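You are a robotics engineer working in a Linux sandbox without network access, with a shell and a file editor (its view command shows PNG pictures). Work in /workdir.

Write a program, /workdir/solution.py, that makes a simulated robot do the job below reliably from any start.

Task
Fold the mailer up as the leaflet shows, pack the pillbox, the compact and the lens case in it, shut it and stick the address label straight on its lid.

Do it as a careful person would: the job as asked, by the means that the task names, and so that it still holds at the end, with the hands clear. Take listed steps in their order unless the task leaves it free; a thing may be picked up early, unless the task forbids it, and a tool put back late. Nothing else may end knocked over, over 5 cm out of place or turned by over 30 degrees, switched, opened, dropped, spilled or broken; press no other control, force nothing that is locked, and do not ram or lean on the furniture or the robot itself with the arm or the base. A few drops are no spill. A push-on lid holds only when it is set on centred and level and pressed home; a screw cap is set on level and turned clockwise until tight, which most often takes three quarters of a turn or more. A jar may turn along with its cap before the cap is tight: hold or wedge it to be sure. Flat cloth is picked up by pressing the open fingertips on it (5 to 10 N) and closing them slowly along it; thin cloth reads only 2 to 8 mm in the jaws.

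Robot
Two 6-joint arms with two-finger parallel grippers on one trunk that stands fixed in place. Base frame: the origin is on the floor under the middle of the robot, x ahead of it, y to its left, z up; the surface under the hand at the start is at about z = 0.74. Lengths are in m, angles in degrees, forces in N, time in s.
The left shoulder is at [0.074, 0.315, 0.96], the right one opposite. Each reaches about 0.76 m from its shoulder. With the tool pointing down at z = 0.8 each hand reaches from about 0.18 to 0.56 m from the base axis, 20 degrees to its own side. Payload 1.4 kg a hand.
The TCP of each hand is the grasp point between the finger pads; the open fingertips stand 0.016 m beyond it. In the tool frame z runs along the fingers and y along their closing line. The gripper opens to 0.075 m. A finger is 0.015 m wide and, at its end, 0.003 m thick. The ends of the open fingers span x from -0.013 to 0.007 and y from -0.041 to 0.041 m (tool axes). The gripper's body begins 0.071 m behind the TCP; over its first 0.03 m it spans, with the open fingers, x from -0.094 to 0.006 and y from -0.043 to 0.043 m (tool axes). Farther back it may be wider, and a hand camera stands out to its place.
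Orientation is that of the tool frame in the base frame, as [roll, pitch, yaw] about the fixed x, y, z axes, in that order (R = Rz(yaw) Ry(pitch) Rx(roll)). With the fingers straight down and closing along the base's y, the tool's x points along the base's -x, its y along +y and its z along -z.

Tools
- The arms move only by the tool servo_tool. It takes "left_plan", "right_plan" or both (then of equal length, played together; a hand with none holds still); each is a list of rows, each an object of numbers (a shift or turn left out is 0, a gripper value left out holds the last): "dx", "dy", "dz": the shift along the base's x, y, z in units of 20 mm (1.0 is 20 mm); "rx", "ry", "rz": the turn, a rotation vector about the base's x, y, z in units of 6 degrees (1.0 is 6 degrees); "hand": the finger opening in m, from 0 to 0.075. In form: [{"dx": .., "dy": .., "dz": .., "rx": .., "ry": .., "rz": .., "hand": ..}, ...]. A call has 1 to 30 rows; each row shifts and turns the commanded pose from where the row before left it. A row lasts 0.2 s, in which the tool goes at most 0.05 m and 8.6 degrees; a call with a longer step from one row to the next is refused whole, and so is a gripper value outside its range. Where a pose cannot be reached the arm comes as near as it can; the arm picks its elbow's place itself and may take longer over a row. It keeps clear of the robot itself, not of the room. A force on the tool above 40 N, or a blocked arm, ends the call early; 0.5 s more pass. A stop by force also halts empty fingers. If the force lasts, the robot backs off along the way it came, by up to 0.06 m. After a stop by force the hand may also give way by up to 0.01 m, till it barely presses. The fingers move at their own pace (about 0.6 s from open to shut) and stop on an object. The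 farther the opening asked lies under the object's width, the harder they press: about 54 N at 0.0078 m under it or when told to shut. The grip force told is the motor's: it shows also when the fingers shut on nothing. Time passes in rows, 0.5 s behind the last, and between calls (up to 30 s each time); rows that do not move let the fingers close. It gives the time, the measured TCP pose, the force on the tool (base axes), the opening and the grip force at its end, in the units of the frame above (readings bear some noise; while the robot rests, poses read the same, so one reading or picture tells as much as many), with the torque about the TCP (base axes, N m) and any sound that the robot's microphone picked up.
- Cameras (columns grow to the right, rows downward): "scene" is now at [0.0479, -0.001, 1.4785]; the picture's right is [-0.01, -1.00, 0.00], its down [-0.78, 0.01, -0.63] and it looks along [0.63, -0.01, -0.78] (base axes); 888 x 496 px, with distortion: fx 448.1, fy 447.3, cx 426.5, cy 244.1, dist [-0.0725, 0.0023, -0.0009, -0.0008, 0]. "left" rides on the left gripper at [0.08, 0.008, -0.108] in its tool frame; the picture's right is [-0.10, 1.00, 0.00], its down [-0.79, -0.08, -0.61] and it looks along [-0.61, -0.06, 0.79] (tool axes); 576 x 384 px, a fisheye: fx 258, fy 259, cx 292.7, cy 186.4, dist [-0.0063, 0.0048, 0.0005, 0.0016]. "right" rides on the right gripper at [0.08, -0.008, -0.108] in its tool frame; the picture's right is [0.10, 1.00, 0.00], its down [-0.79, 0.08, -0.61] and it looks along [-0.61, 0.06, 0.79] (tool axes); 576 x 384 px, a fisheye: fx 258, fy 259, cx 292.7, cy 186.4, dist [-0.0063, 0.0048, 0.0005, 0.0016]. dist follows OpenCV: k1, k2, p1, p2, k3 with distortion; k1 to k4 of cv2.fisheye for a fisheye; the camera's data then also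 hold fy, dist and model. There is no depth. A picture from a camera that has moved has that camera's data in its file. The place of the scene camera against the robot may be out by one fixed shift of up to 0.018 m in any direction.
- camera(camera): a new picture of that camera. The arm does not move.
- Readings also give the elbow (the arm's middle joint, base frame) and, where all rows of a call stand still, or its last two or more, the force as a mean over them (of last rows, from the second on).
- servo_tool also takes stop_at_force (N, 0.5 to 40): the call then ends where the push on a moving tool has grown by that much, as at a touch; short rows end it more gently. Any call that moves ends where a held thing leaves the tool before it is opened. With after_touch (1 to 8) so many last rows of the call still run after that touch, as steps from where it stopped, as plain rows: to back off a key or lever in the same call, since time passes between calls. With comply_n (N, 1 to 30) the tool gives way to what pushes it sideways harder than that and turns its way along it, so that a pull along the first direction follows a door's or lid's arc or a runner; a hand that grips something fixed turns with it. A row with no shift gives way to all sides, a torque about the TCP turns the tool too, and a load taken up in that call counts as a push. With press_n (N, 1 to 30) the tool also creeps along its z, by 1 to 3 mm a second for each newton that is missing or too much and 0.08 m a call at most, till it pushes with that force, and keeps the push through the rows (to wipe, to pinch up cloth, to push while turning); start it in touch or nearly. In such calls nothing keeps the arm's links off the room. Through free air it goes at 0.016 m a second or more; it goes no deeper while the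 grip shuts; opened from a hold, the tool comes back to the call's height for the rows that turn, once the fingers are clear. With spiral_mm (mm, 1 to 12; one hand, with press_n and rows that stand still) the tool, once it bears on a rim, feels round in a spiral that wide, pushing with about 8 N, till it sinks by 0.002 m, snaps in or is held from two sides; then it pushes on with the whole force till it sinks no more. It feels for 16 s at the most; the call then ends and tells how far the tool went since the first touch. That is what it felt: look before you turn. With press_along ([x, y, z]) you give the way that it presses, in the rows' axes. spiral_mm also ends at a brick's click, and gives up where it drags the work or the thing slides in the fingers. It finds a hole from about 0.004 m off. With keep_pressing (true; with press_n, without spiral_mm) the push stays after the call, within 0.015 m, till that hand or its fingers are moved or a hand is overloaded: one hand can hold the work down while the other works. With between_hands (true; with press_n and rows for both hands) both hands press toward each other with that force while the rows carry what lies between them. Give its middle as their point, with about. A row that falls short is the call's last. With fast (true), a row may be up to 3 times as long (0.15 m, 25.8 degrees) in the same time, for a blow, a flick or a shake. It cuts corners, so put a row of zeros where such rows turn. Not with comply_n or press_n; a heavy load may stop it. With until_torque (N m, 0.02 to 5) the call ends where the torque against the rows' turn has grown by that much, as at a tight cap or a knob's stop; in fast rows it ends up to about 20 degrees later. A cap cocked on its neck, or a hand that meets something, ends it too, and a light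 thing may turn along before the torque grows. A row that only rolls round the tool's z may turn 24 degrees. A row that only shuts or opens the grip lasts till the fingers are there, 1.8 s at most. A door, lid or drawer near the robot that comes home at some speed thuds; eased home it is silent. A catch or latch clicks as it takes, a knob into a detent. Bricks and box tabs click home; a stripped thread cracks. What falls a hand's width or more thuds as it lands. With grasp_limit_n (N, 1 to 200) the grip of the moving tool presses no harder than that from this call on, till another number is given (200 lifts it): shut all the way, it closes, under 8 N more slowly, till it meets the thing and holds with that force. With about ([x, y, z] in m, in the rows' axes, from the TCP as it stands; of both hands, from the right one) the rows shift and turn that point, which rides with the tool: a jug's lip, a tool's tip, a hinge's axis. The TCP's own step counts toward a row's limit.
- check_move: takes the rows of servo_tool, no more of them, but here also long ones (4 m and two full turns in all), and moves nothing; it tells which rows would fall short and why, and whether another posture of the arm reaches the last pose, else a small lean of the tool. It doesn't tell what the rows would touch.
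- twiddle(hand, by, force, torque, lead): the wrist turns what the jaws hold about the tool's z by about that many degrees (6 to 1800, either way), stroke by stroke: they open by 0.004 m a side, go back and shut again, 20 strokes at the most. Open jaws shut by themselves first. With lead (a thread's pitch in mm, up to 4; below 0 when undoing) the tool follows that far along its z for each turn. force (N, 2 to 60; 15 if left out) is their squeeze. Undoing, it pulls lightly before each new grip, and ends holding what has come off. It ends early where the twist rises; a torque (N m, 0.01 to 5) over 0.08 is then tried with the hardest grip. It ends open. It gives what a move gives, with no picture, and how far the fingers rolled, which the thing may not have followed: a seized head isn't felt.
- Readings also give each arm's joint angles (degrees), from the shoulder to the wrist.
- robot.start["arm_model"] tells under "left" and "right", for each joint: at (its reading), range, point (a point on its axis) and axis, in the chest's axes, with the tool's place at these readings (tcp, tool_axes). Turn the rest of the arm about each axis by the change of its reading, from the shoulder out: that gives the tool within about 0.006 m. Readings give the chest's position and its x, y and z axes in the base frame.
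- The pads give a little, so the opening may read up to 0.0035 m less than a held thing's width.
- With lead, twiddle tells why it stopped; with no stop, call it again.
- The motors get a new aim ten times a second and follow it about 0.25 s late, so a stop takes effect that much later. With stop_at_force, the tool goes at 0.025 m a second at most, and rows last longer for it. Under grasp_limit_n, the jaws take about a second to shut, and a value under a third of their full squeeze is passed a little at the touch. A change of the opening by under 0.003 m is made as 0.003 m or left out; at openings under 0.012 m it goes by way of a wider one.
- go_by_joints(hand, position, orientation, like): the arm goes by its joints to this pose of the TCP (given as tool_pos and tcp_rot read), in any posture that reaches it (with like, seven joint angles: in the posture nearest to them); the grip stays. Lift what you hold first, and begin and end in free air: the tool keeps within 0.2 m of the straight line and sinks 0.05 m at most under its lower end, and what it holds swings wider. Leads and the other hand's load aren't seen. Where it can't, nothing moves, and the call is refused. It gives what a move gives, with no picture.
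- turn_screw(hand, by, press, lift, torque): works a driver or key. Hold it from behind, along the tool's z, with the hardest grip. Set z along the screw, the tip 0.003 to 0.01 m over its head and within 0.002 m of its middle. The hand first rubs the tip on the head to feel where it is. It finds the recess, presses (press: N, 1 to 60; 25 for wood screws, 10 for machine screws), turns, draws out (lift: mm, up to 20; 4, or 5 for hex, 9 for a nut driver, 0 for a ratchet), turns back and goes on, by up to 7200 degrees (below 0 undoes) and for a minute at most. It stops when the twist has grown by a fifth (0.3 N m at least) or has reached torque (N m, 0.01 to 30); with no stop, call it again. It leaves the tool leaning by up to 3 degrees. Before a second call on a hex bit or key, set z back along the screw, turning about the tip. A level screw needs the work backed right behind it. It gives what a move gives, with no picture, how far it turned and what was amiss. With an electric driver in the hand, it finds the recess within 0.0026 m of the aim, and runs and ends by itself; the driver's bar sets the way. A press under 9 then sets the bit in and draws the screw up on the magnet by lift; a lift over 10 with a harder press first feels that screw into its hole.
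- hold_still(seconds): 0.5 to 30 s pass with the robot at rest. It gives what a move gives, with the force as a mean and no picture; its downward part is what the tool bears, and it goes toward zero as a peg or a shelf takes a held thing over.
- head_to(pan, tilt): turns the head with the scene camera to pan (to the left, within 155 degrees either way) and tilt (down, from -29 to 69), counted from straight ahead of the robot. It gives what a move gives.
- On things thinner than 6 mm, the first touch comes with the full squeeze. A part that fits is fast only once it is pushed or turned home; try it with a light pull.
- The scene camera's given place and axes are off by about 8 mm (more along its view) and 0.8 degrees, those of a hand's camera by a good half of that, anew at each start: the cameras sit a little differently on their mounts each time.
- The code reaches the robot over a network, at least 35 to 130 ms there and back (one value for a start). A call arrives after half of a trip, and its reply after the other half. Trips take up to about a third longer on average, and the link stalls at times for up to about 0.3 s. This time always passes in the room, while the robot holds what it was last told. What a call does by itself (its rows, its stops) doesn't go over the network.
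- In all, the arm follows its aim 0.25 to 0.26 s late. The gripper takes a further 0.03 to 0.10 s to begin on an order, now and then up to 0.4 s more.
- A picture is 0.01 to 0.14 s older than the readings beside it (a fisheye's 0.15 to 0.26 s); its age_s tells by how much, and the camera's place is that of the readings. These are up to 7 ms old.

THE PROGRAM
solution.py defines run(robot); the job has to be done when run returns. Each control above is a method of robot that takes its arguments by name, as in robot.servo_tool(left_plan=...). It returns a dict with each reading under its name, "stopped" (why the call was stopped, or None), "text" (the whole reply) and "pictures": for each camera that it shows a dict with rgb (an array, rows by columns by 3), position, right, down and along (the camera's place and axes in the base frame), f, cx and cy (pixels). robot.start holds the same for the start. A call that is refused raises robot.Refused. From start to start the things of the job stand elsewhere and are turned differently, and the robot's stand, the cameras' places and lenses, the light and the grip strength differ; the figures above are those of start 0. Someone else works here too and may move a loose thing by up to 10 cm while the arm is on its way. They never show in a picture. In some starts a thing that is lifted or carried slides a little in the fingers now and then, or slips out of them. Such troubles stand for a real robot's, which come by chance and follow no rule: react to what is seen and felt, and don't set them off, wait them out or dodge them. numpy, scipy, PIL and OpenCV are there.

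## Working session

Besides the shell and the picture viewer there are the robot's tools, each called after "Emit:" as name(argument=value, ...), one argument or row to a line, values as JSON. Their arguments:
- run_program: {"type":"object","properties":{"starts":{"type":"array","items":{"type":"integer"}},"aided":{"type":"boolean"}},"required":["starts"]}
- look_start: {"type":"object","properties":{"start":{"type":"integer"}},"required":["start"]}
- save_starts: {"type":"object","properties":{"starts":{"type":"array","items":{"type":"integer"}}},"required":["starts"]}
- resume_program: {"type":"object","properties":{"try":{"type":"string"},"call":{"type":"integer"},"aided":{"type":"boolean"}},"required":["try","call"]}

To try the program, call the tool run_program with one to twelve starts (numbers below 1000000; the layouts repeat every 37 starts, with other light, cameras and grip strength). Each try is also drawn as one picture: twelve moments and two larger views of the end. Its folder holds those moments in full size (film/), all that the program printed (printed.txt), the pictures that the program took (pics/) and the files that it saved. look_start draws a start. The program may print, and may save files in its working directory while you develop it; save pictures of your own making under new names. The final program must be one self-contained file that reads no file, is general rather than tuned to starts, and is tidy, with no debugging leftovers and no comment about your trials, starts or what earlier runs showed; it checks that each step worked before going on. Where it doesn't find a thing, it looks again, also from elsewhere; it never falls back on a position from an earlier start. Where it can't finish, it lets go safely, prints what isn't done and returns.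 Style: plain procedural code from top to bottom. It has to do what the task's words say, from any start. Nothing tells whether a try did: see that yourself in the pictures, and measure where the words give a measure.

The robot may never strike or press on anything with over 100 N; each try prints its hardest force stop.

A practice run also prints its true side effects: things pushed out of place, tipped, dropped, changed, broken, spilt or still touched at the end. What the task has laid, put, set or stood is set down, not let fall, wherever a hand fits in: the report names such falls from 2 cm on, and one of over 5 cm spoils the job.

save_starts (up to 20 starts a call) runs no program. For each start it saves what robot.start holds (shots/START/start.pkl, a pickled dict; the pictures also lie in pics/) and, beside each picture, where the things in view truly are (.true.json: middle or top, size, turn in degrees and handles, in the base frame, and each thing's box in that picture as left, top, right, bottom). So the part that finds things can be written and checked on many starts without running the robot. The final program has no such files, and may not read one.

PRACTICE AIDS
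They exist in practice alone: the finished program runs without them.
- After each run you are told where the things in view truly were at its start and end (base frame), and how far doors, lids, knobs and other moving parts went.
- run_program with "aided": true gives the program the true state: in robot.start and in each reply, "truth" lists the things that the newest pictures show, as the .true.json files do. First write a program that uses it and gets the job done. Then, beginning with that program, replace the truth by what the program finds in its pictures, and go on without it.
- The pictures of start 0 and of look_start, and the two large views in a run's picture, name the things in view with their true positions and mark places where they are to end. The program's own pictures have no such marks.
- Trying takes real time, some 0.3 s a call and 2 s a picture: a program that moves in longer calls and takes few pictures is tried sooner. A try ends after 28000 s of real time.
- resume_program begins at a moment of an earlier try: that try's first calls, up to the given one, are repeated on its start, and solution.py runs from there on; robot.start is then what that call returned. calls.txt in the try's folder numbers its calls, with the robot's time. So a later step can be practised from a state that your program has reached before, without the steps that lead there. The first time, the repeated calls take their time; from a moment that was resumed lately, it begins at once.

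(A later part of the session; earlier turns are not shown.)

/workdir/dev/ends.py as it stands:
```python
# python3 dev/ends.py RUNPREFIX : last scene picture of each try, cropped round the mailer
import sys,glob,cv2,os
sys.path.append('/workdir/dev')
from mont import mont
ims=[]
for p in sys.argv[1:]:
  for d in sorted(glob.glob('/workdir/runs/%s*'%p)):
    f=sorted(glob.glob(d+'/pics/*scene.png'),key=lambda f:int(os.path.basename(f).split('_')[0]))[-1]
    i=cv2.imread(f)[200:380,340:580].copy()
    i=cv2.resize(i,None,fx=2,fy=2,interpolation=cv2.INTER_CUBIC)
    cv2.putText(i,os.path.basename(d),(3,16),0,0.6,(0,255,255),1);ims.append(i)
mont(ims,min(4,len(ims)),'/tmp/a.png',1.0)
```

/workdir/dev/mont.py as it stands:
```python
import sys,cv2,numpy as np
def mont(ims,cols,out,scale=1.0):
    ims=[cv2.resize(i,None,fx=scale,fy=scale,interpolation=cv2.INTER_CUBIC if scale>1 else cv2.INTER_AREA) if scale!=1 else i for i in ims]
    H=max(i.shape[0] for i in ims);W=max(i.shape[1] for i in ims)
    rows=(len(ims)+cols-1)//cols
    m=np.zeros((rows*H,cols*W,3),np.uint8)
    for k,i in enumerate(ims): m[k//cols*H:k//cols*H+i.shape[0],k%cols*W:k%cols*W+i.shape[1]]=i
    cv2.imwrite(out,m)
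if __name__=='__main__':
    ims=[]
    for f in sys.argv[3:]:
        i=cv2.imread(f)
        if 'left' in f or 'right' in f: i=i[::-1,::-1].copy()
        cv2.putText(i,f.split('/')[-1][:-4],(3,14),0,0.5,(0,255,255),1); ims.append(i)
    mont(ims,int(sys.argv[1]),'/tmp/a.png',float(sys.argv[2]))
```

View /tmp/a.png

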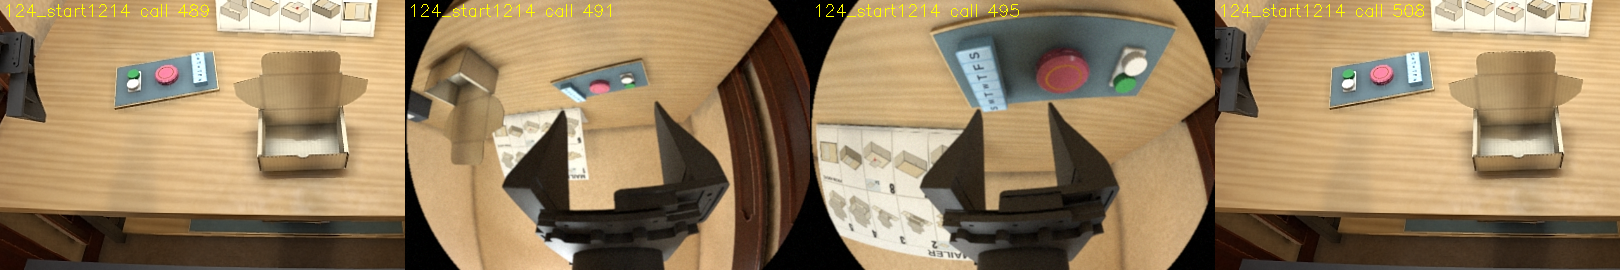

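```bash
cd /workdir; ls dev; ls shots | wc -l; ls runs/124_start1214/pics | sed -n '/^50/,$p' | grep png | tr '\n' ' '; cat runs/124_start1214/pics/535_left.json; python3 - <<'E'
import cv2,numpy as np,glob
for f in ['runs/124_start1214/pics/533_scene.png']:
    i=cv2.imread(f)
    print(i[183:215:3,324:340:3,::-1].reshape(11,-1))
    print(i[200,280,::-1], i[300,300,::-1])
    cv2.imwrite('/tmp/a.png',cv2.resize(i[160:260,220:380],None,fx=5,fy=5,interpolation=cv2.INTER_CUBIC))
E
cat src/cam.py
```

```text
act.py
air.py
ang.py
around.py
b.sh
build.py
cam.py
card.py
clear.py
data.py
dbg.py
dry.py
ed.py
ends.py
exp1.py
exp10.py
exp11.py
exp12.py
exp13.py
exp14.py
exp15.py
exp16.py
exp17.py
exp18.py
exp19.py
exp2.py
exp20.py
exp21.py
exp22.py
exp23.py
exp24.py
exp25.py
exp26.py
exp27.py
exp28.py
exp29.py
exp3.py
exp30.py
exp31.py
exp32.py
exp33.py
exp34.py
exp35.py
exp36.py
exp37.py
exp38.py
exp39.py
exp4.py
exp40.py
exp41.py
exp42.py
exp43.py
exp44.py
exp45.py
exp46.py
exp47.py
exp5.py
exp6.py
exp7.py
exp8.py
exp9.py
fake.py
feeder.py
final_106.py
final_118.py
final_124.py
flat.py
geo.py
hov.py
hov2.py
hover.py
inbox.py
inside.py
kin.py
l.sh
last.sh
lay.pkl
lg.sh
lib.py
lint.py
model.py
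mont.py
motion.py
motion0.py
paths.py
pics.py
probe.py
probe2.py
reach.py
show.py
sl.py
t1.py
t10.py
t11.py
t12.py
t13.py
t14.py
t15.py
t16.py
t17.py
t18.py
t19.py
t2.py
t20.py
t21.py
t22.py
t23.py
t3.py
t30.py
t31.py
t32.py
t33.py
t34.py
t35.py
t36.py
t37.py
t38.py
t39.py
t4.py
t40.py
t41.py
t42.py
t43.py
t44.py
t5.py
t6.py
t7.py
t8.py
t9.py
tc.py
tf.py
things.py
tips.py
tlog.py
tthings.py
37
506_scene.png 508_scene.png 509_scene.png 510_scene.png 512_left.png 516_left.png 529_scene.png 531_scene.png 532_scene.png 533_scene.png 535_left.png 539_left.png 552_scene.png 554_scene.png 555_scene.png 556_scene.png 558_left.png 560_left.png {"position": [0.1998, 0.3802, 0.9927], "right": [0.0193, 0.9985, 0.0516], "down": [0.1747, -0.0541, 0.9832], "along": [0.9845, -0.01, -0.1755], "f": 258.0, "cx": 292.7, "cy": 186.4, "fy": 259.0, "dist": [-0.0063, 0.0048, 0.0005, 0.0016], "model": "fisheye", "age_s": 0.207}[[237 233 214 211 231 237 246 255 255 222 244 243 149 163 159 140 160 161]
 [233 254 255 213 254 255 233 255 255 216 251 255 125 153 162 133 158 167]
 [241 255 255 169 201 215 235 255 255 219 255 255 112 138 149 127 152 161]
 [235 255 255 201 236 245 159 190 205 229 255 255 102 129 140 121 146 154]
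 [226 252 254 227 255 255 234 255 255 235 255 255  96 125 138 120 145 153]
 [230 255 255 232 255 255 227 255 255 228 254 255  96 128 141 118 142 151]
 [231 255 255 200 228 235 175 211 226 237 255 255 114 146 158 118 142 151]
 [225 255 255 221 251 255 101 133 151 242 255 255 138 173 188 121 146 154]
 [231 255 255 228 252 254 222 254 255 235 254 254 163 204 221 118 142 152]
 [232 255 255 239 255 255 160 195 211 247 255 255 205 241 255 119 145 154]
 [ 99 129 140  86 115 127  74 100 111  79 105 116  74 100 112 120 145 154]]
[119 142 149] [216 180 130]


def cam_pose(pic):
    R = np.array([pic['right'], pic['down'], pic['along']], float).T
    u, _, vt = np.linalg.svd(R)
    return frame(u @ vt, pic['position'])


def lens(pic, P):
    """Pixels of points that are given in the camera's axes."""
    P = np.asarray(P, float)
    k = pic['dist']
    if pic['model'] == 'fisheye':
        r = np.hypot(P[..., 0], P[..., 1]) + 1e-9
        t = np.arctan2(r, P[..., 2])
        t2 = t * t
        d = t * (1 + t2 * (k[0] + t2 * (k[1] + t2 * (k[2] + t2 * k[3])))) / r
        x, y = P[..., 0] * d, P[..., 1] * d
    else:
        z = np.maximum(P[..., 2], 1e-3)
        a, b = P[..., 0] / z, P[..., 1] / z
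        r2 = np.minimum(a * a + b * b, 3.0)
        d = 1 + r2 * (k[0] + r2 * (k[1] + r2 * k[4]))
        x = a * d + 2 * k[2] * a * b + k[3] * (r2 + 2 * a * a)
        y = b * d + k[2] * (r2 + 2 * b * b) + 2 * k[3] * a * b
    return np.stack([pic['f'] * x + pic['cx'], pic['fy'] * y + pic['cy']], -1)


def project(pic, C, pts):
    return lens(pic, apply(inv(C), pts))


def sample(img, uv):
    uv = np.asarray(uv, np.float32)
    return cv2.remap(img, uv[..., 0], uv[..., 1], cv2.INTER_LINEAR, borderMode=cv2.BORDER_CONSTANT)
```

```bash
cd /workdir && ls && wc -l src/*.py solution.py && cat src/things.py
```

```text
__pycache__
dev
pics
runs
shots
solution.py
src
src_080
src_083
src_086
src_091
src_098
src_104
src_105
src_106
src_109
src_118
src_124
start0
    35 src/cam.py
   140 src/card.py
   164 src/dbg.py
   543 src/erect.py
    72 src/flat.py
     5 src/head.py
   138 src/kin.py
   147 src/label.py
   148 src/look.py
    81 src/main.py
    78 src/model.py
   293 src/motion.py
   167 src/pack.py
   169 src/shut.py
   110 src/things.py
    27 src/tips.py
  2083 solution.py
  4400 total


def disc(x, r):
    return [(x + r * math.cos(a), r * math.sin(a)) for a in np.arange(24) * math.pi / 12]


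def oblong(x, length, width):
    return [(x + i * length / 2, j * width / 2) for i, j in ((1, 1), (-1, 1), (-1, -1), (1, -1))]


def tints(view):
    """How much each pixel has of each tint; the view's colours are shares of the table's."""
    r, g, b, ink = np.moveaxis(view + np.float32((0.03, 0.03, 0.03, 0)), -1, 0)
    pale, deep = np.clip((b / r - 1.45) / 0.25, 0, 1), np.clip((b / r - 1.65) / 0.3, 0, 1)
    return {'pink': np.clip((np.minimum(r, b) / g - 1) / 0.6, 0, 1),
            'green': np.clip((g / np.maximum(r, 0.78 * b) - 1.03) / 0.4, 0, 1),
            'teal': np.clip((g / r - 1.3) / 0.5, 0, 1) * np.clip((g / b - 0.7) / 0.15, 0, 1),
            'blue': deep * b / 1.7,
            'slate': deep * np.minimum(b / 0.7, 1),
            'pale': pale * np.minimum(b / 1.3, 1),
            'ink': pale * np.minimum(ink / 0.1, 2),
            'white': np.minimum(b, 2 * r) / 1.5,
            'cool': np.clip(b / r, 1.35, 2)}


# For each thing: the height of its top, and how far either way it may be turned.
STANDS = {'pillbox': (0.018, 90), 'compact': (0.017, 0), 'lens case': (0.017, 180), 'board': (0.01, 90), 'label': (0.075, 90)}
TWO_CAPS = [('green', disc(0.016, 0.0135), 0.009, 1), ('white', disc(-0.016, 0.0135), 0.012, 0.5)]
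# How things look: the least score to trust, and the parts of the top, each as (tint, outline, how far down the tint
# goes, how much it counts against the part when seen beside it).
LOOKS = {'pillbox': (0.72, [('blue', oblong(0, 0.098, 0.032), 0.018, 0.5)]),
         'pillbox close by': (0.35, [('pale', oblong(0, 0.098, 0.032), 0.018, 0.3), ('ink', oblong(0, 0.094, 0.01), 0, 1)]),
         'pillbox in the mailer': (0.15, [('slate', oblong(0, 0.098, 0.032), 0.018, 1)]),
         'compact': (0.22, [('pink', disc(0, 0.027), 0.015, 1)]),
         'compact in the mailer': (0.09, [('pink', disc(0, 0.027), 0.015, 1)]),
         'lens case': (0.45, TWO_CAPS),
         'lens case close by': (0.3, TWO_CAPS),
         'lens case in the mailer': (0.3, [('teal', *TWO_CAPS[0][1:]), TWO_CAPS[1]]),
         'board': (0.35, [('slate', oblong(0, 0.126, 0.246), 0, 0.5)]),
         'label': (0.35, [('white', oblong(0, 0.09, 0.06), 0, 1), ('slate', oblong(0.072, 0.045, 0.11), 0, 0)]),
         'label on the lid': (0.06, [('cool', oblong(0, 0.09, 0.06), 0, 1), ('ink', oblong(0, 0.08, 0.05), 0, 1)])}


def plan_view(pic, C, x, y, z):
    """The picture laid on the level z over the grid of x and y: its colours in shares of the table's, and its thin dark strokes."""
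    grid = np.stack(np.broadcast_arrays(x[:, None], y, z), -1)
    rgb = pic['rgb'].astype(np.float32)
    r, g, b = np.moveaxis(rgb, -1, 0) + 1
    wood = (r > 1.12 * g) & (g > 1.25 * b) & (r > 0.35 * np.percentile(r, 95))
    table = np.median(rgb[wood], 0) if wood.mean() > 0.03 else np.percentile(r, 70) * np.array([1, 0.78, 0.52])
    level = cv2.GaussianBlur(g + b, (0, 0), 0.6)
    ink = cv2.GaussianBlur(1 - level / cv2.morphologyEx(level, cv2.MORPH_CLOSE, np.ones((5, 5))), (0, 0), 0.8)
    return sample(np.dstack([rgb / table, ink]).astype(np.float32), project(pic, C, grid))


def match(pic, C, parts, z, middle, reach, step, turns):
    """The pose within reach of middle at which the parts of a top, on the level z, fit best, and its score."""
    half = int((max(np.linalg.norm(part[1], axis=1).max() for part in parts) + 0.03) / step)
    line = np.arange(-half - int(reach / step), half + int(reach / step) + 1) * step
    tint = tints(plan_view(pic, C, middle[0] + line, middle[1] + line, z))
    slant = np.clip((C[:2, 3] - middle) / (C[2, 3] - z), -2, 2)

    def area(points):
        corners = cv2.convexHull(np.round((points[:, ::-1] / step + half) * 16).astype(np.int32))
        return cv2.fillPoly(np.zeros((2 * half + 1,) * 2, np.uint8), [corners], 255, cv2.LINE_AA, 4).astype(np.float32)

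    def mean(colour, mask):
        return cv2.matchTemplate(tint[colour], mask / mask.sum(), cv2.TM_CCORR)

    best = (None, -9)
    for turn in turns:
        R, score = rz(math.radians(turn)), 1
        for colour, outline, depth, against in parts:
            top = np.array(outline) @ R[:2, :2].T
            whole = np.r_[top, top + depth * slant]
            beside = np.maximum(*(mean(colour, area(np.r_[whole, whole + side * R[:2, 1]]) - area(whole))
                                  for side in (0.006, -0.006)))
            within = 0.85 * mean(colour, area(top)) + 0.15 * mean(colour, area(whole))
            score = score * np.maximum(within - against * beside, 0) ** (1 / len(parts))
        i, j = np.unravel_index(score.argmax(), score.shape)
        if score[i, j] > best[1]:
            best = frame(R, (middle[0] + line[half + i], middle[1] + line[half + j], z)), float(score[i, j])
    return best


def find(pic, C, name, base, middle, reach, how='', yaw=None):
    """Pose of the top of a thing that stands on the level base, and how sure that is (1 is sure enough).
    With a yaw, the thing is known to be turned about so."""
    (height, turn), (least, parts) = STANDS[name], LOOKS.get(name + how, LOOKS[name])
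    turns = np.arange(-turn, turn + 1, 6) if yaw is None or not turn else yaw + np.arange(-6, 7, 6)
    T, _ = match(pic, C, parts, base + height, middle, reach, 0.003, turns)
    turns = yaw_of(T) + (np.arange(-6, 6.1, 0.5) if turn else np.zeros(1))
    T, score = match(pic, C, parts, base + height, T[:2, 3], 0.008, 0.001, turns)
    return T, score / least


def outside(points, T, length, breadth):
    """How far the nearest of the points is from an oblong; below 0 if inside."""
    d = np.abs(apply(inv(T), points)[..., :2]) - (length / 2, breadth / 2)
    return np.min(np.linalg.norm(np.maximum(d, 0), axis=-1) + np.minimum(d.max(-1), 0))


def locate(pic, C, name, middle, reach, how='', yaw=None):
    """Find a thing; a small one may stand on the board or on the table."""
    if name not in ('board', 'label'):
        T, sure = find(pic, C, name, TABLE + STANDS['board'][0], middle, reach, how, yaw)
        if outside(T[:3, 3], S['board'], 0.13, 0.25) < 0:
            return T, sure
        middle, reach = T[:2, 3], 0.02
    return find(pic, C, name, TABLE, middle, reach, how, yaw)
```

```bash
cd /workdir && cat src/look.py && cat src/pack.py
```

```text
FLOOR = TABLE + CARD / 2
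SURVEY = (((0.0, 0.03, 0.08), 150, 10, 0), ((-0.03, 0.02, 0.07), 80, 13, -21), ((0.02, 0.0, 0.07), 130, 35, 0),
          ((-0.06, -0.03, 0.07), 220, 5, 14), ((0.03, 0.07, 0.07), 180, 0, 25), ((-0.07, 0.03, 0.08), 130, -3, -9),
          ((0.0, 0.06, 0.09), 200, 30, 25))


def mirror(hand, T):
    """What is a pose for the left hand, as the same pose for this hand on its own side."""
    m = np.array([1, SIDE[hand], 1, 1])
    return T * m * m[:, None]


def find_blank():
    """A scene picture, and the flat blank's pose in that camera's axes."""
    for tilt in (56, 50, 63):
        S['reply'] = S['robot'].head_to(pan=0, tilt=tilt)
        pic = picture('scene')
        C = cam_pose(pic)
        maps = edge_maps(pic, arms_in(pic, C))
        B = search_card(pic, C, maps, frame(None, (0.44, -0.04, FLOOR)), {}, 0.3, 88)
        X, count = fit_blank(pic, inv(C) @ fit_card(pic, C, maps, B, {}, {})[0], (8, 6, 4, 3, 3))
        note('blank', count, (C @ X)[:3, 3] * 1000, yaw_of(C @ X))  #dev
        if count > 300:
            return pic, X
    raise Failed('the flat mailer is not to be seen')


def survey(hand, B):
    """Pictures of the blank from this hand in several postures."""
    base = np.array([0.06, 0.3 * SIDE[hand], FLOOR])
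    middle = base + unit(B[:3, 3] - base) * min(np.linalg.norm(B[:3, 3] - base), 0.49)
    above = moved(mirror(hand, pose((-0.04, 0.08, 0.15), 150)), *middle)
    move(0.2, **{hand: (above, WIDE)})
    views = []
    for key in SURVEY:
        T = moved(mirror(hand, pose(*key)), *middle)
        if reach_margin(hand, [blend(wanted(hand), T, s) for s in (0.25, 0.5, 0.75, 1)]) > 0.05:
            move(rest=2, **{hand: T})
            settle(hand, within=0.002, tries=1)
            views.append(dict(hand=hand, pic=picture(hand), q=motor_angles(hand), way=S[hand]['way'].copy()))
    move(0.2, **{hand: above})
    park(hand)
    return views


def fit_views(views, B):
    """Find the blank in the hands' pictures and calibrate the arms on them."""
    tips = {}
    for hand in SIDE:
        found = [(v['pic'], t) for v in views if v['hand'] == hand for t in [find_tips(v['pic'])] if t is not None]
        if found:
            tips[hand] = found[0][0], np.median([t for _, t in found], 0)
    starts = [planar(x, y) for x in (0, -0.018, 0.018) for y in (0, -0.018, 0.018)]
    for _ in range(3):
        for v in views:
            H = S[v['hand']]
            X = inv(fk(v['hand'], v['q'] + H['offset'] - H['play'] * v['way']) @ H['eye']) @ B
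            v['X'], v['count'] = max((fit_blank(v['pic'], X @ start) for start in starts), key=lambda fit: fit[1])
        good = [v for v in views if v['count'] > 110]
        B, misfit = calibrate(good, tips, B)
        starts = starts[:1]
        note('calibrated', [int(v['count']) for v in views], '%.2f' % misfit, B[:3, 3] * 1000, yaw_of(B))  #dev
    return B, misfit < 1.6 and all(sum(v['hand'] == hand for v in good) > 3 and hand in tips for hand in SIDE)


def get_bearings():
    """Find the blank, and on it learn where the hands and all cameras truly are."""
    park('left', 'right')
    pic, X = find_blank()
    for _ in range(3):
        before = cam_pose(pic) @ X
        B = up(planar(*before[:2, 3], yaw_of(before)), FLOOR)
        views = survey('left', B) + survey('right', B)
        pic, X = find_blank()
        shift = inv(before) @ cam_pose(pic) @ X
        if np.linalg.norm(shift[:2, 3]) > 0.004 or abs(yaw_of(shift)) > 1:
            continue
        B, good = fit_views(views, B)
        if good:
            S.update(box=B, scene=B @ inv(X), angles={})
            calibrated()  #dev
            return
    raise Failed('the arms could not be calibrated on the blank')


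def sight(guesses, free, wide=False):
    """From a new scene picture: the mailer's pose, its angles after the likeliest guess, and how well they fit."""
    pic, C = picture('scene'), S['scene']
    maps = edge_maps(pic, arms_in(pic, C))
    fits = []
    for guess in guesses:
        angles = {**S['angles'], **guess}
        near = fit_card(pic, C, maps, S['box'], angles, free)
        rough = search_card(pic, C, maps, S['box'], angles, *((0.3, 88) if wide else (0.12, 32)))
        far = fit_card(pic, C, maps, rough, angles, free)
        fits.append(far if far[2] > max(near[2] + 0.06, 0.32) else near)
    best = max(fits, key=lambda fit: fit[2])
    looked(*best[:2], free, best[2], [fit[2] for fit in fits])  #dev
    return best


def look(*guesses, free=None, wide=False):
    """Update the mailer's pose, and those of its angles that are free within a range."""
    for wide in (wide, True):
        B, angles, fit = sight(guesses or [{}], free or {}, wide)
        if fit > 0.22:
            S.update(box=B, angles=angles)
            return
    raise Failed('the mailer is not to be seen')


def has_moved():
    """Whether the mailer is plainly seen to lie elsewhere than it did; the arms may hide much of it."""
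    B, _, fit = sight([{}], {})
    off = inv(S['box']) @ B
    if fit > 0.32 and (np.linalg.norm(off[:2, 3]) > 0.006 or abs(yaw_of(off)) > 2.5):
        S['box'] = B
        return True
    return False


def spot(hand, *names):
    """Find things on the hand's side of the table with the scene camera, or else with that hand's camera."""
    names = list(names)
    for y in (None, 0.38, 0.2):
        if y is not None:
            move(0.18, **{hand: (mirror(hand, pose((0.33, y, 0.93), 180, 38)), WIDE)})
        pic, C = (picture('scene'), S['scene']) if y is None else (picture(hand), eye_of(hand))
        for name in names[:]:
            middle, reach = ((0.46, 0.22), 0.4) if name in PACKING else ((0.46, 0.38 * SIDE[hand]), 0.3)
            T, sure = locate(pic, C, name, middle, reach, '' if y is None else ' close by')
            spotted(name, T, sure)  #dev
            if sure > 1:
                S[name] = T
                names.remove(name)
            elif name == 'board':
                break
        if not names:
            return
    raise Failed('the %s is not to be seen' % names[0])


def find_stands():
    spot('left', 'board')
    spot('right', 'label')
    park('left', 'right')


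# For each thing: its length and width, its place in the mailer, and the hand's heading there with its roll on
# the way in and at the floor.
PACKING = {'pillbox': (0.098, 0.032, (0.022, 0.0), 90, -16, -16), 'compact': (0.056, 0.056, (-0.008, 0.03), 180, -6, -6),
           'lens case': (0.062, 0.03, (-0.012, -0.031), 90, -10, -2)}
PADS = (0.002, 0, 0)


def in_mailer(T):
    return outside(T[:3, 3], S['box'], 0.113, 0.16) < 0


def best_grip(name, T, others, like=None):
    """The hand's pose on a thing, the breadth that it takes, its pitch, and whether it can go into the mailer so.
    Its camera keeps clear of the lid, and its fingers of the others, each an oblong as (pose, length, breadth).
    With like, a pose that is turned little from that one is preferred."""
    length, breadth = PACKING[name][:2]
    base = T[2, 3] - STANDS[name][0]
    turns = {'pillbox': (0, 180), 'lens case': (0, 90, 180, 270), 'compact': range(0, 360, 15)}[name]
    found = []
    for turn, pitch, roll in itertools.product(turns, (26, 20, 32, 38, 42), (0, 4, -4, 8, -8, 13, -13)):
        lengthwise = name == 'lens case' and turn % 180 > 0
        size = length if lengthwise else breadth
        half = min(size + 0.024, WIDE) / 2
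        z = base + 0.0045 + 0.7 * half * abs(math.sin(math.radians(roll)))
        G = pose((*T[:2, 3], z), yaw_of(T) + turn, pitch, roll, PADS)
        fingers = apply(G, list(itertools.product((-0.012, 0.007), (-half - 0.008, half + 0.008), (0,))))
        from_lid = outside(apply(G, (0.085, 0, -0.125)), S['box'] @ planar(0.0565, 0), 0.07, 0.34)
        free = min(0.01, from_lid, *(outside(fingers, *other) for other in others))
        direct = pitch <= 32 and abs(roll) <= 4 and not lengthwise
        cost = abs(pitch - 26) / 12 + abs(roll) / 6 + 2 * (not direct) - 200 * free + abs((yaw_of(T) + turn) % 360 - 170) / 150
        if like is not None:
            cost += np.linalg.norm(rotvec((inv(like) @ G)[:3, :3]))
        if reach_margin('left', [G, up(G, 0.06)]) > 0.04:
            found.append((cost, G, size, pitch, direct))
    if not found:
        raise Failed('the %s is out of reach' % name)
    return min(found, key=lambda grip: grip[0])[1:]


def holding(size):
    return size - 0.009 < width('left') < size + 0.005


def in_line(T, point):
    """A pose brought onto the left camera's line of sight to a point. A flat view tells a thing's bearing well,
    but not how far away it is or how it is turned."""
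    ray = eye_of('left')[:3, 3] - point
    return frame(T[:3, :3], point + ray * max((T[:2, 3] - point[:2]) @ ray[:2], 0) / (ray[:2] @ ray[:2]))


def pick_up(name, T, others):
    """Take a thing with the left hand, and turn the hand away from the lid's wing. Gives the grip's figures."""
    G, size, pitch, _ = best_grip(name, T, others)
    opening = min(size + 0.024, WIDE)
    over = max((moved(G, -back, 0, 0.13) for back in (0, 0.03, 0.06)), key=lambda P: min(reach_margin('left', [P]), 0.1))
    move(0.18, left=[(over, opening), up(G, 0.05)])
    settle('left', within=0.002, tries=2)
    seen, sure = locate(picture('left'), eye_of('left'), name, T[:2, 3], 0.03, ' close by', yaw_of(T))
    note('hover', name, '%.2f' % sure, (seen - T)[:3, 3] * 1000, '%.1f' % yaw_of(inv(T) @ seen))  #dev
    if sure < 1 or np.linalg.norm(seen[:2, 3] - T[:2, 3]) > 0.025:
        raise Failed('the %s was moved' % name)
    if pitch > 38:
        seen = in_line(T, seen[:3, 3])
        note('in line', (seen - T)[:3, 3] * 1000)  #dev
    G, size, pitch, direct = best_grip(name, seen, others, G)
    move(left=[(up(G, 0.05), min(size + 0.024, WIDE)), up(G, 0.022)])
    settle('left')
    move(0.05, left=G)
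    for _ in range(2):
        note('down', (where('left') - G)[:3, 3] * 1000)  #dev
        if where('left')[2, 3] > G[2, 3] + 0.002:
            make_up('left')
            stay('left', 2)
    note('down', (where('left') - G)[:3, 3] * 1000)  #dev
    stay('left', 2, 0.0, grasp_limit_n=15)
    unload('left')
    note('gripped', name, width('left'), pitch, direct)  #dev
    if not holding(size):
        raise Failed('the %s was missed' % name)
    S['load'] = inv(G) @ up(seen, -STANDS[name][0])
    S['fallen'].discard(name)
    x, y, _ = local('left')[:3, 3]
    move(0.1, left=[up(G, 0.04), S['box'] @ pose((0.75 * x, max(y, 0.18 + 0.45 * x), 0.052), 160, pitch, 0, PADS)])
    return size, pitch, direct


def let_go(opening):
    """Press what the left hand holds lightly on what is under it, and open."""
    move(0.04, left=(wanted('left'), None, (0, 0, -2)))
    move(rest=2, options=dict(grasp_limit_n=200), left=(None, min(opening, WIDE), NO_PUSH))
    S['load'] = None


def set_aside():
    """Set what the left hand holds down on the table beside the mailer, lying as it is easiest to take."""
    def grip(turn):
        return S['box'] @ frame(rz(math.radians(turn)), (-0.02, 0.17, TABLE - FLOOR)) @ inv(S['load'])

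    G = min((grip(turn) for turn in (0, 180)), key=lambda G: abs(yaw_of(G) % 360 - 135))
    move(0.1, left=[up(G, 0.045), up(G, 0.02)])
    settle('left')
    move(0.04, left=G)
    let_go(width('left') + 0.016)
    lift_off('left')


def put_in(name, size, pitch):
    length, _, (x, y), heading, roll_in, roll = PACKING[name]
    tilt = math.radians(max(pitch - 28, 0))

    def at(z, roll, x=x, y=y):
        return pose((x, y, 0.0065 + z + length / 2 * tilt), heading, min(pitch, 28), roll, PADS)

    def carry(*keys):
        play('left', keys, 0.1)
        if not holding(size):
            S['load'] = None
            S['fallen'].add(name)
            raise Failed('the %s has slipped from the fingers' % name)

    beside = pose((-0.03, 0.175, 0.05), 160, pitch, 0, PADS)
    carry(beside)
    if has_moved():
        carry(beside)
    carry(pose((-0.03, 0.16, 0.088), 150, pitch, 0, PADS), at(0.08, roll_in), at(0.05, roll_in))
    carry(at(0.02, (roll_in + roll) / 2))
    settle('left')
    peek('held', 'left')  #dev
    for slack in (0.006, 0.011, 0.016):
        play('left', [at(0, roll)], 0.04)
        let_go(size + slack)
        play('left', [at(0.02, (roll_in + roll) / 2), at(0.045, roll_in)], 0.1, 2)
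        stay('left', 2, 0.0, grasp_limit_n=15)
        note('empty', width('left'))  #dev
        if width('left') < 0.005:
            break
    else:
        raise Failed('the %s stays in the fingers' % name)
    if name == 'pillbox':
        play('left', [at(0.035, 0, -0.024), at(0.002, 0, -0.024), at(0.002, -4, -0.004),
                      (at(0.002, -16, 0.018), None, (1, 0, 0)), (at(0.014, -5, 0.0), None, NO_PUSH), at(0.045, 0, 0.0)])
    play('left', [up(local('left'), 0.055), pose((-0.04, 0.17, 0.13), 140, 20)], 0.12, grasp_limit_n=200)


def pack(name):
    """Put a thing into the mailer. One that can only be taken awkwardly is first set down nearer."""
    for _ in range(4):
        park('left')
        look(free={'lid': (-15, 15)})
        put_back()
        T, sure = find(picture('scene'), S['scene'], name, TABLE + CARD, S['box'][:2, 3], 0.06, ' in the mailer')
        if sure > 1 and in_mailer(T):
            note('packed', name, '%.2f' % sure, (inv(S['box']) @ T)[:2, 3] * 1000, '%.0f' % yaw_of(inv(S['box']) @ T))  #dev
            return
        later = list(PACKING)[list(PACKING).index(name) + 1:]
        spot('left', 'board', name, *later)
        if in_mailer(S[name]):
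            return
        others = [(S['box'], 0.14, 0.21)] + [(S[other], *PACKING[other][:2]) for other in later]
        size, pitch, direct = pick_up(name, S[name], others)
        if direct:
            put_in(name, size, pitch)
        else:
            set_aside()
    raise Failed('the %s is not in the mailer' % name)
```

```bash
cd /workdir && sed -n 330,543p src/erect.py && cat src/main.py
```

```text
    T = pose((edge - 0.009, 0.04, 0.04), 90, 36, 0, (0.005, -0.015, 0))
    approach(hand, [(up(T, 0.07), 0.03), T])
    play(hand, [key(90, 1), key(110, 3), key(130, 5), key(142, 8)], 0.05)
    for row in ((150, 13), (158, 17), (164, 19)):
        play(hand, [key(*row)], 0.03, 6)
    wait(3)
    play(hand, [key(angle, 0) for angle in (150, 120, 95, 80)], 0.12)
    lift_off(hand, 0.06)
    lift_off(OTHER[hand])
    park('left', 'right')
    ears = [hand + ' front ear' for hand in SIDE]
    look({'front': 93, **dict.fromkeys(ears, -42)},
         free={'front': (72, 115), 'back': (40, 95), **dict.fromkeys(ears, (-65, 15))})
    if S['angles']['front'] < 82:
        raise Failed('the front wall does not stay up')


def ear_keys(which, wall):
    """The way to an ear, the push that bends it far in, and the way back."""
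    def at(ear, along, heading, pitch, roll, force=0.0, out=0.034):
        F = panel(which + '_ear', **{which: wall, which + '_ear': ear})
        p = apply(F, ((0.0565 + along) * (1 if which == 'back' else -1), 0.085 + out, -0.006))
        return pose(p, -heading, pitch, roll, (0.002, 0, 0)), 0.0, F[:3, 2] * force

    if which == 'front':
        to = [(pose((-0.118, 0.116, 0.1), -125, 0, 16), 0.0), pose((-0.118, 0.116, 0.014), -115, 0, 16)]
        push = ((0, 0.014, 115, 0, 26, 0.5), (45, 0.013, 140, 0, 25, 1), (90, 0.014, 170, 8, 26, 1.4),
                (120, 0.015, 185, 6, 24, 1.6), (140, 0.014, 185, 2, 20, 1.7), (162, 0.013, 185, 0, 15, 1.8))
        back = ((135, 0.016, 185, 4, 20), (110, 0.018, 180, 8, 20), (72, 0.03, 175, 12, 20))
    else:
        to = [(pose((0.1, 0.18, 0.11), 180, 15, 45), 0.0), pose((0.105, 0.145, 0.06), 180, 7, 45),
              pose((0.09, 0.128, 0.012), 180, 2, 45)]
        push = ((0, 0.016, 180, 0, 45, 0.5, 0.041), (25, 0.014, 180, 5, 42, 1, 0.04), (55, 0.012, 180, 18, 35, 1.1, 0.038),
                (90, 0.012, 180, 30, 22, 1.2), (120, 0.012, 180, 38, 20, 1.3), (140, 0.012, 180, 40, 20, 1.5),
                (162, 0.012, 180, 42, 15, 1.7))
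        back = ((135, 0.012, 180, 40, 20), (110, 0.012, 180, 38, 20), (72, 0.025, 180, 30, 25))
    return to, [at(*row) for row in push], [at(*row) for row in back]


def fold_ears(hand):
    """Bend both ears of one side in, while the other hand holds the floor down."""
    ears = {which: '%s %s ear' % (hand, which) for which in ('back', 'front')}
    put_back()
    hold(OTHER[hand], pose((0.005, 0.035, 0.002), 180, 15, 15), 18, 0.11)
    for which, name in ears.items():
        if S['angles'].get(name, 0) < 70:
            DEV['show'] = [name, which, hand + ' outer']  #dev
            to, push, back = ear_keys(which, min(90, S['angles'][which]))
            approach(hand, to)
            for key in push:
                strain(hand, [key], gain=0.6)
                tell('ear', hand, 'scene')  #dev
            stay(hand, 8)
            unload(hand)
            play(hand, back + [up(back[-1][0], 0.1)], 0.12)
    DEV['show'] = None  #dev
    lift_off(OTHER[hand], 0.11)
    park('left', 'right')
    look(dict.fromkeys(ears.values(), 88),
         free={**dict.fromkeys(ears.values(), (-50, 120)), 'back': (40, 95), 'front': (72, 110)})
    if min(S['angles'][name] for name in ears.values()) < 70:
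        raise Failed('an ear does not stay in')


def span(P, Q, heading, pitch):
    """The pose and the opening that put the fingertips at P (the tool's -y) and Q."""
    y, x = unit(Q - P), pose((0, 0, 0), heading)[:3, 0]
    x = unit(x - y * (x @ y))
    R = np.c_[x, y, np.cross(x, y)] @ ry(-math.radians(pitch))
    return frame(R, (P + Q) / 2 - R @ (0.005, 0, 0)), np.linalg.norm(Q - P)


def on_ear(wall, grip=0.0, force=0, ear=90):
    return pose(apply(panel('back_ear', back=wall, back_ear=ear), (0.0825, 0.119, 0)), 180, wall - 55), grip, (0, 0, -force)


def on_side(z, grip=None, force=0, twist=0, inward=0, x=0.041):
    """The jaws astride the double side wall; the gripper's body bears on the strip along its top, and a twist
    about that strip takes the inner wall's foot outward."""
    T, F = pose((x, 0.0845, z), 180, 49), np.array((0, -inward, -force))
    strip = frame(None, (0, 0.0845, WALL))
    T = strip @ frame(rx(0.06 * twist)) @ inv(strip) @ T
    return T, grip, np.r_[F, np.cross(T[:3, :3] @ (0.006, 0, -0.071), F) + (twist, 0, 0)]


def raise_side(hand):
    """Take the inner wall and crease the outer one by it."""
    def key(outer, slant, force):
        F = panel('inner', outer=outer, inner=slant - outer) @ inv(panel('inner', inner=90))
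        return F @ jaws(INNER, 0, WALL - 0.026), None, panel('outer', outer=outer)[:3, 2] * force

    if S['angles'].get(hand + ' outer', 0) > 25:
        return
    take(hand, INNER, S['angles'][hand + ' inner'], 0.012)
    play(hand, [key(15, 92, 2.5), key(35, 94, 2.5), key(60, 96, 2), key(87, 98, 2), key(70, 97, 0.5), key(52, 95, 0)], rest=2)
    stay(hand, 3, 0.04)
    lift_off(hand, 0.045)


def roll_side(hand):
    """With a fingertip on each wall, roll the inner one over the ears."""
    def start(outer, top, inner, roll, grip, force, out):
        F = panel('inner', outer=outer, top=top, inner=inner)
        return pose(apply(F, (0.036, 0.158 + out, -0.003)), 180, 47, roll, (0.005, -grip / 2, 0)), grip, F[:3, 2] * force

    def vee(outer, top, inner, on_inner, on_outer, force=2.5):
        F, G = panel('inner', outer=outer, top=top, inner=inner), panel('outer', outer=outer)
        T, grip = span(apply(F, (0.036, 0.158 + on_inner, -0.0015)), apply(G, (0.036, 0.088 + on_outer, -0.0015)), 180, 47)
        return T, grip, F[:3, 2] * 2.5 + G[:3, 2] * force

    T = pose((0.036, 0.165, 0.085), 180, 47, 38, (0.005, -0.03, 0))
    approach(hand, [(moved(T, -0.02, 0, 0.04), 0.06), T])
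    tell('before', hand, 'scene')  #dev
    play(hand, [start(66, 2, 50, 42, 0.06, 2, 0.035), start(74, 5, 68, 46, 0.056, 2.7, 0.033),
                vee(88, 9, 78, 0.033, 0.043, 1.5), vee(91, 10, 100, 0.035, 0.038), vee(90, 10, 120, 0.036, 0.036),
                vee(90, 10, 140, 0.036, 0.036), on_side(0.028, 0.017, 2, x=0.033), on_side(0.021, 0.014, 4, x=0.031)], 0.05, 2)
    tell('astride', hand)  #dev
    if abs(local(hand)[1, 3] - 0.0845) > 0.015:
        raise Failed('the %s side wall would not roll over' % hand)
    play(hand, [on_side(0.013, None, 13, x=0.033)], 0.015, 5)
    tell('creased', hand)  #dev


def narrow(hand, asked):
    """Bring the jaws just as close as the double wall is thick, without gripping it. Gives the opening last asked."""
    for _ in range(5):
        stay(hand, 3, 0.015)
        stay(hand, 4, asked)
        note('narrow', '%.4f' % asked, width(hand), S['reply'][hand + '_grip_force'])  #dev
        if S['reply'][hand + '_grip_force'] > 8 and width(hand) < 0.0104:
            asked += 0.0003
        elif width(hand) > 0.0103:
            asked = max(asked - 0.0003, 0.0092)
        else:
            break
    return asked


def seat_side(hand, clicks):
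    """Press on the strip until the tabs have clicked into the floor, then press them right home."""
    def press(force, twist, rest):
        play(hand, [on_side(0.013, None, 5, twist), on_side(0.011, None, force, twist, force / 5)], 0.01, rest)
        tell('press %d' % force, hand)  #dev

    asked = 0.0099
    for _ in range(6):
        if S['heard'] > clicks:
            break
        play(hand, [on_side(0.014, None, 3), (on_side(0.022)[0], 0.015, NO_PUSH)], 0.02, 2)
        asked = narrow(hand, asked)
        play(hand, [on_side(0.015, None, 3)], 0.02)
        for force, twist in ((14, 0.1), (20, 0.3), (24, 0.1)):
            if S['heard'] == clicks and S['reply'][hand + '_grip_force'] < 15:
                press(force, twist, 6)
    play(hand, [on_side(0.013, None, 4)], 0.01, 2)
    stay(hand, 3, 0.022)
    press(23, 0, 8)
    press(26, 0, 8)
    play(hand, [on_side(0.013, None, 4), on_side(0.023, None, 0)], 0.02, 2)
    stay(hand, 3, 0.045)
    play(hand, [moved(on_side(0.024)[0], -0.02, 0, 0.08)], 0.08)
    tell('left', hand)  #dev


def fold_side(hand):
    clicks = S['heard']
    raise_side(hand)
    roll_side(hand)
    seat_side(hand, clicks)


def lock_side(hand, fold):
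    """Fold a side wall in, unless it is locked already, and see that it stands by itself."""
    outer, top, inner, *ears = [hand + part for part in (' outer', ' top', ' inner', ' front ear', ' back ear')]
    if S['angles'].get(outer, 0) < 80:
        fold(hand)
        park('left', 'right')
    upright = dict.fromkeys([outer, top, inner, *ears, 'back', 'front'], 90)
    look(upright, {outer: 50, top: 38, inner: 72}, {outer: 30, top: 2, inner: 66},
         free={outer: (0, 93), 'back': (55, 93), 'lid': (-15, 10)})
    if S['angles'][outer] < 78:
        raise Failed('the %s side wall has not locked' % hand)
    S['angles'].update(upright, lid=0)


def fold_first_side(hand):
    """The other hand holds the back wall upright by its own ear, and the mailer down with it."""
    other = OTHER[hand]
    put_back()
    key = on_ear(S['angles']['back'] + 2, 0.03, 0, S['angles'][other + ' back ear'])
    approach(other, [(moved(key[0], -0.03, 0, 0.07), 0.03), key])
    clamp(other, 'an ear')
    play(other, [on_ear(75, force=2), on_ear(87, force=6), on_ear(90.5, force=12)], 0.05, 3)
    look({'back': 90, other + ' back ear': 90})
    fold_side(hand)
    play(other, [on_ear(90)], 0.03, 3)
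    stay(other, 3, 0.025)
    play(other, [moved(on_ear(90)[0], -0.03, 0, 0.08)], 0.12)


def fold_second_side(hand):
    """The other hand holds the mailer by the side wall that is locked."""
    other, T = OTHER[hand], pose((0.03, 0.0845, 0.028), 180, 42)
    put_back()
    approach(other, [(moved(T, -0.02, 0, 0.09), 0.035), up(T, 0.02)])
    play(other, [T])
    stay(other, 3, 0.0, grasp_limit_n=25)
    if not 0.007 < width(other) < 0.013:
        raise Failed('the side wall was missed')
    play(other, [(None, None, (0, 0, -10))])
    look()
    fold_side(hand)
    relax(other, 0.03)
    lift_off(other)


def back_off(hand):
    """Open the hand and take it up and away; where the robot's body or the other arm is in the way, first aside."""
    for aside in ((0, 0, 0), (0.03, 0, 0.015), (0, 0.03 * SIDE[hand], 0.015)):
        relax(hand, min(width(hand) + 0.02, WIDE))
        T = moved(wanted(hand), *aside)
        rise = np.clip(0.95 - T[2, 3], 0.04, 0.11)
        ways = [up(T, rise), moved(T, -0.03, 0, rise), T @ frame(None, (0, 0, -rise))]
        with contextlib.suppress(Failed):
            move(0.18, 0, **{hand: T})
            move(0.08, **{hand: max(ways, key=lambda way: min(reach_margin(hand, [blend(T, way, 0.5), way]), 0.02))})
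            aim_at(hand, wanted(hand))
            return park(hand)
    raise Failed('the %s hand is stuck' % hand)


def retreat():
    """Let go safely of whatever is held, and bring both hands back, the higher one first."""
    hands = sorted(SIDE, key=lambda hand: -where(hand)[2, 3])
    moves = [set_aside] * (S.get('load') is not None) + [partial(back_off, hand) for hand in hands]
    for _ in range(2):
        for act in moves[:]:
            with contextlib.suppress(Failed, S['robot'].Refused):
                act()
                moves.remove(act)


def attempt(step, free=None, tries=5):
    """Do a step. Where it fails, stand back, look at how the mailer and its free flaps are now, and try again."""
    for left in range(tries, 0, -1):
        try:
            return step()
        except (Failed, S['robot'].Refused) as trouble:
            note('TROUBLE', trouble)  #dev
            peek('trouble')  #dev
            retreat()
            if left == 1:
                raise
            if free is not None:
                look(free=free)


def job():
    """The steps in their order: what each is, how it is done, and which flaps it may leave anywhere within a range."""
    walls = {'front': (-3, 115), 'back': (-3, 95)}
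    steps = [('finding the blank', get_bearings, None), ('finding the board and the feeder', find_stands, {}),
             ('laying the blank square', lay_square, {}), ('raising the back wall', fold_back, walls),
             ('raising the front wall', fold_front, walls)]
    for hand in ('right', 'left'):
        name = hand + ' inner'
        steps.append(('lifting the %s side' % hand, partial(pry_up, hand, INNER, name, 32), {name: (-3, 75)}))
    for hand in ('left', 'right'):
        ears = {'%s %s ear' % (hand, wall): (-60, 120) for wall in walls}
        steps.append(('folding the %s ears in' % hand, partial(fold_ears, hand), {**walls, **ears}))
    for hand, step in (('right', fold_first_side), ('left', fold_second_side)):
        side = {hand + ' outer': (-3, 93), hand + ' inner': (0, 100)}
        steps.append(('locking the %s side wall' % hand, partial(lock_side, hand, step), {**side, **walls}))
    steps += [('packing the ' + name, partial(pack, name), {}) for name in PACKING]
    lid = {'lid': (-15, 93), 'tuck': (-20, 100)}
    steps += [('folding the %s wing in' % hand, partial(fold_wing, hand), lid) for hand in SIDE]
    return steps + [('shutting the lid', shut, lid), ('sticking the label on', stick_label, {})]


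def run(robot):
    begin(robot)
    steps = job()
    steps = resume(robot, steps)  #dev
    for k, (name, step, free) in enumerate(steps):
        checkpoint(name)  #dev
        try:
            attempt(step, free)
        except (Failed, robot.Refused) as trouble:
            print('Stopped at %s: %s.' % (name, trouble))
            print('Not done: %s.' % ', '.join(name for name, _, _ in steps[k:]))
            finish()  #dev
            return
    finish()  #dev
    print('The mailer is packed, shut and labelled.')
    for name in sorted(S['fallen']):
        print('Not done: setting the %s down. It slipped from the fingers and lies in the mailer as it fell.' % name)
```

```bash
cd /workdir && python3 dev/ends.py 124; cat dev/around.py; ls dev
```

```text
# python3 dev/around.py TRY:CALL ... : pictures before and after a call
import sys,glob,cv2,os
sys.path.append('/workdir/dev')
from mont import mont
ims=[]
for a in sys.argv[1:]:
    t,c=a.split(':');c=int(c)
    L=[l.split() for l in open('/workdir/runs/%s/calls.txt'%t) if l.split() and l.split()[0].isdigit()]
    cams=[int(l[0]) for l in L if l[3]=='camera']
    fs=sorted(glob.glob('/workdir/runs/%s/pics/*.png'%t),key=lambda f:int(os.path.basename(f).split('_')[0]))
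    fs=fs[len(fs)-len(cams):]
    k=sum(x<c for x in cams)
    print(t,' '.join('%s:%s%.1f'%(l[0],l[3][0],float(l[1])-float(p[1])) for p,l in zip(L[c-26:c],L[c-25:c])))
    for f,n in list(zip(fs,cams))[k-3:k+1]:
        i=cv2.imread(f)
        if 'scene' in f: i=i[130:400,130:535]
        i=cv2.resize(i,(405,270))
        cv2.putText(i,'%s call %d'%(t,n),(3,16),0,0.55,(0,255,255),1);ims.append(i)
mont(ims,4,'/tmp/a.png',1.0)
act.py
air.py
ang.py
around.py
b.sh
build.py
cam.py
card.py
clear.py
data.py
dbg.py
dry.py
ed.py
ends.py
exp1.py
exp10.py
exp11.py
exp12.py
exp13.py
exp14.py
exp15.py
exp16.py
exp17.py
exp18.py
exp19.py
exp2.py
exp20.py
exp21.py
exp22.py
exp23.py
exp24.py
exp25.py
exp26.py
exp27.py
exp28.py
exp29.py
exp3.py
exp30.py
exp31.py
exp32.py
exp33.py
exp34.py
exp35.py
exp36.py
exp37.py
exp38.py
exp39.py
exp4.py
exp40.py
exp41.py
exp42.py
exp43.py
exp44.py
exp45.py
exp46.py
exp47.py
exp5.py
exp6.py
exp7.py
exp8.py
exp9.py
fake.py
feeder.py
final_106.py
final_118.py
final_124.py
flat.py
geo.py
hov.py
hov2.py
hover.py
inbox.py
inside.py
kin.py
l.sh
last.sh
lay.pkl
lg.sh
lib.py
lint.py
model.py
mont.py
motion.py
motion0.py
paths.py
pics.py
probe.py
probe2.py
reach.py
show.py
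sl.py
t1.py
t10.py
t11.py
t12.py
t13.py
t14.py
t15.py
t16.py
t17.py
t18.py
t19.py
t2.py
t20.py
t21.py
t22.py
t23.py
t3.py
t30.py
t31.py
t32.py
t33.py
t34.py
t35.py
t36.py
t37.py
t38.py
t39.py
t4.py
t40.py
t41.py
t42.py
t43.py
t44.py
t5.py
t6.py
t7.py
t8.py
t9.py
tc.py
tf.py
things.py
tips.py
tlog.py
tthings.py
```

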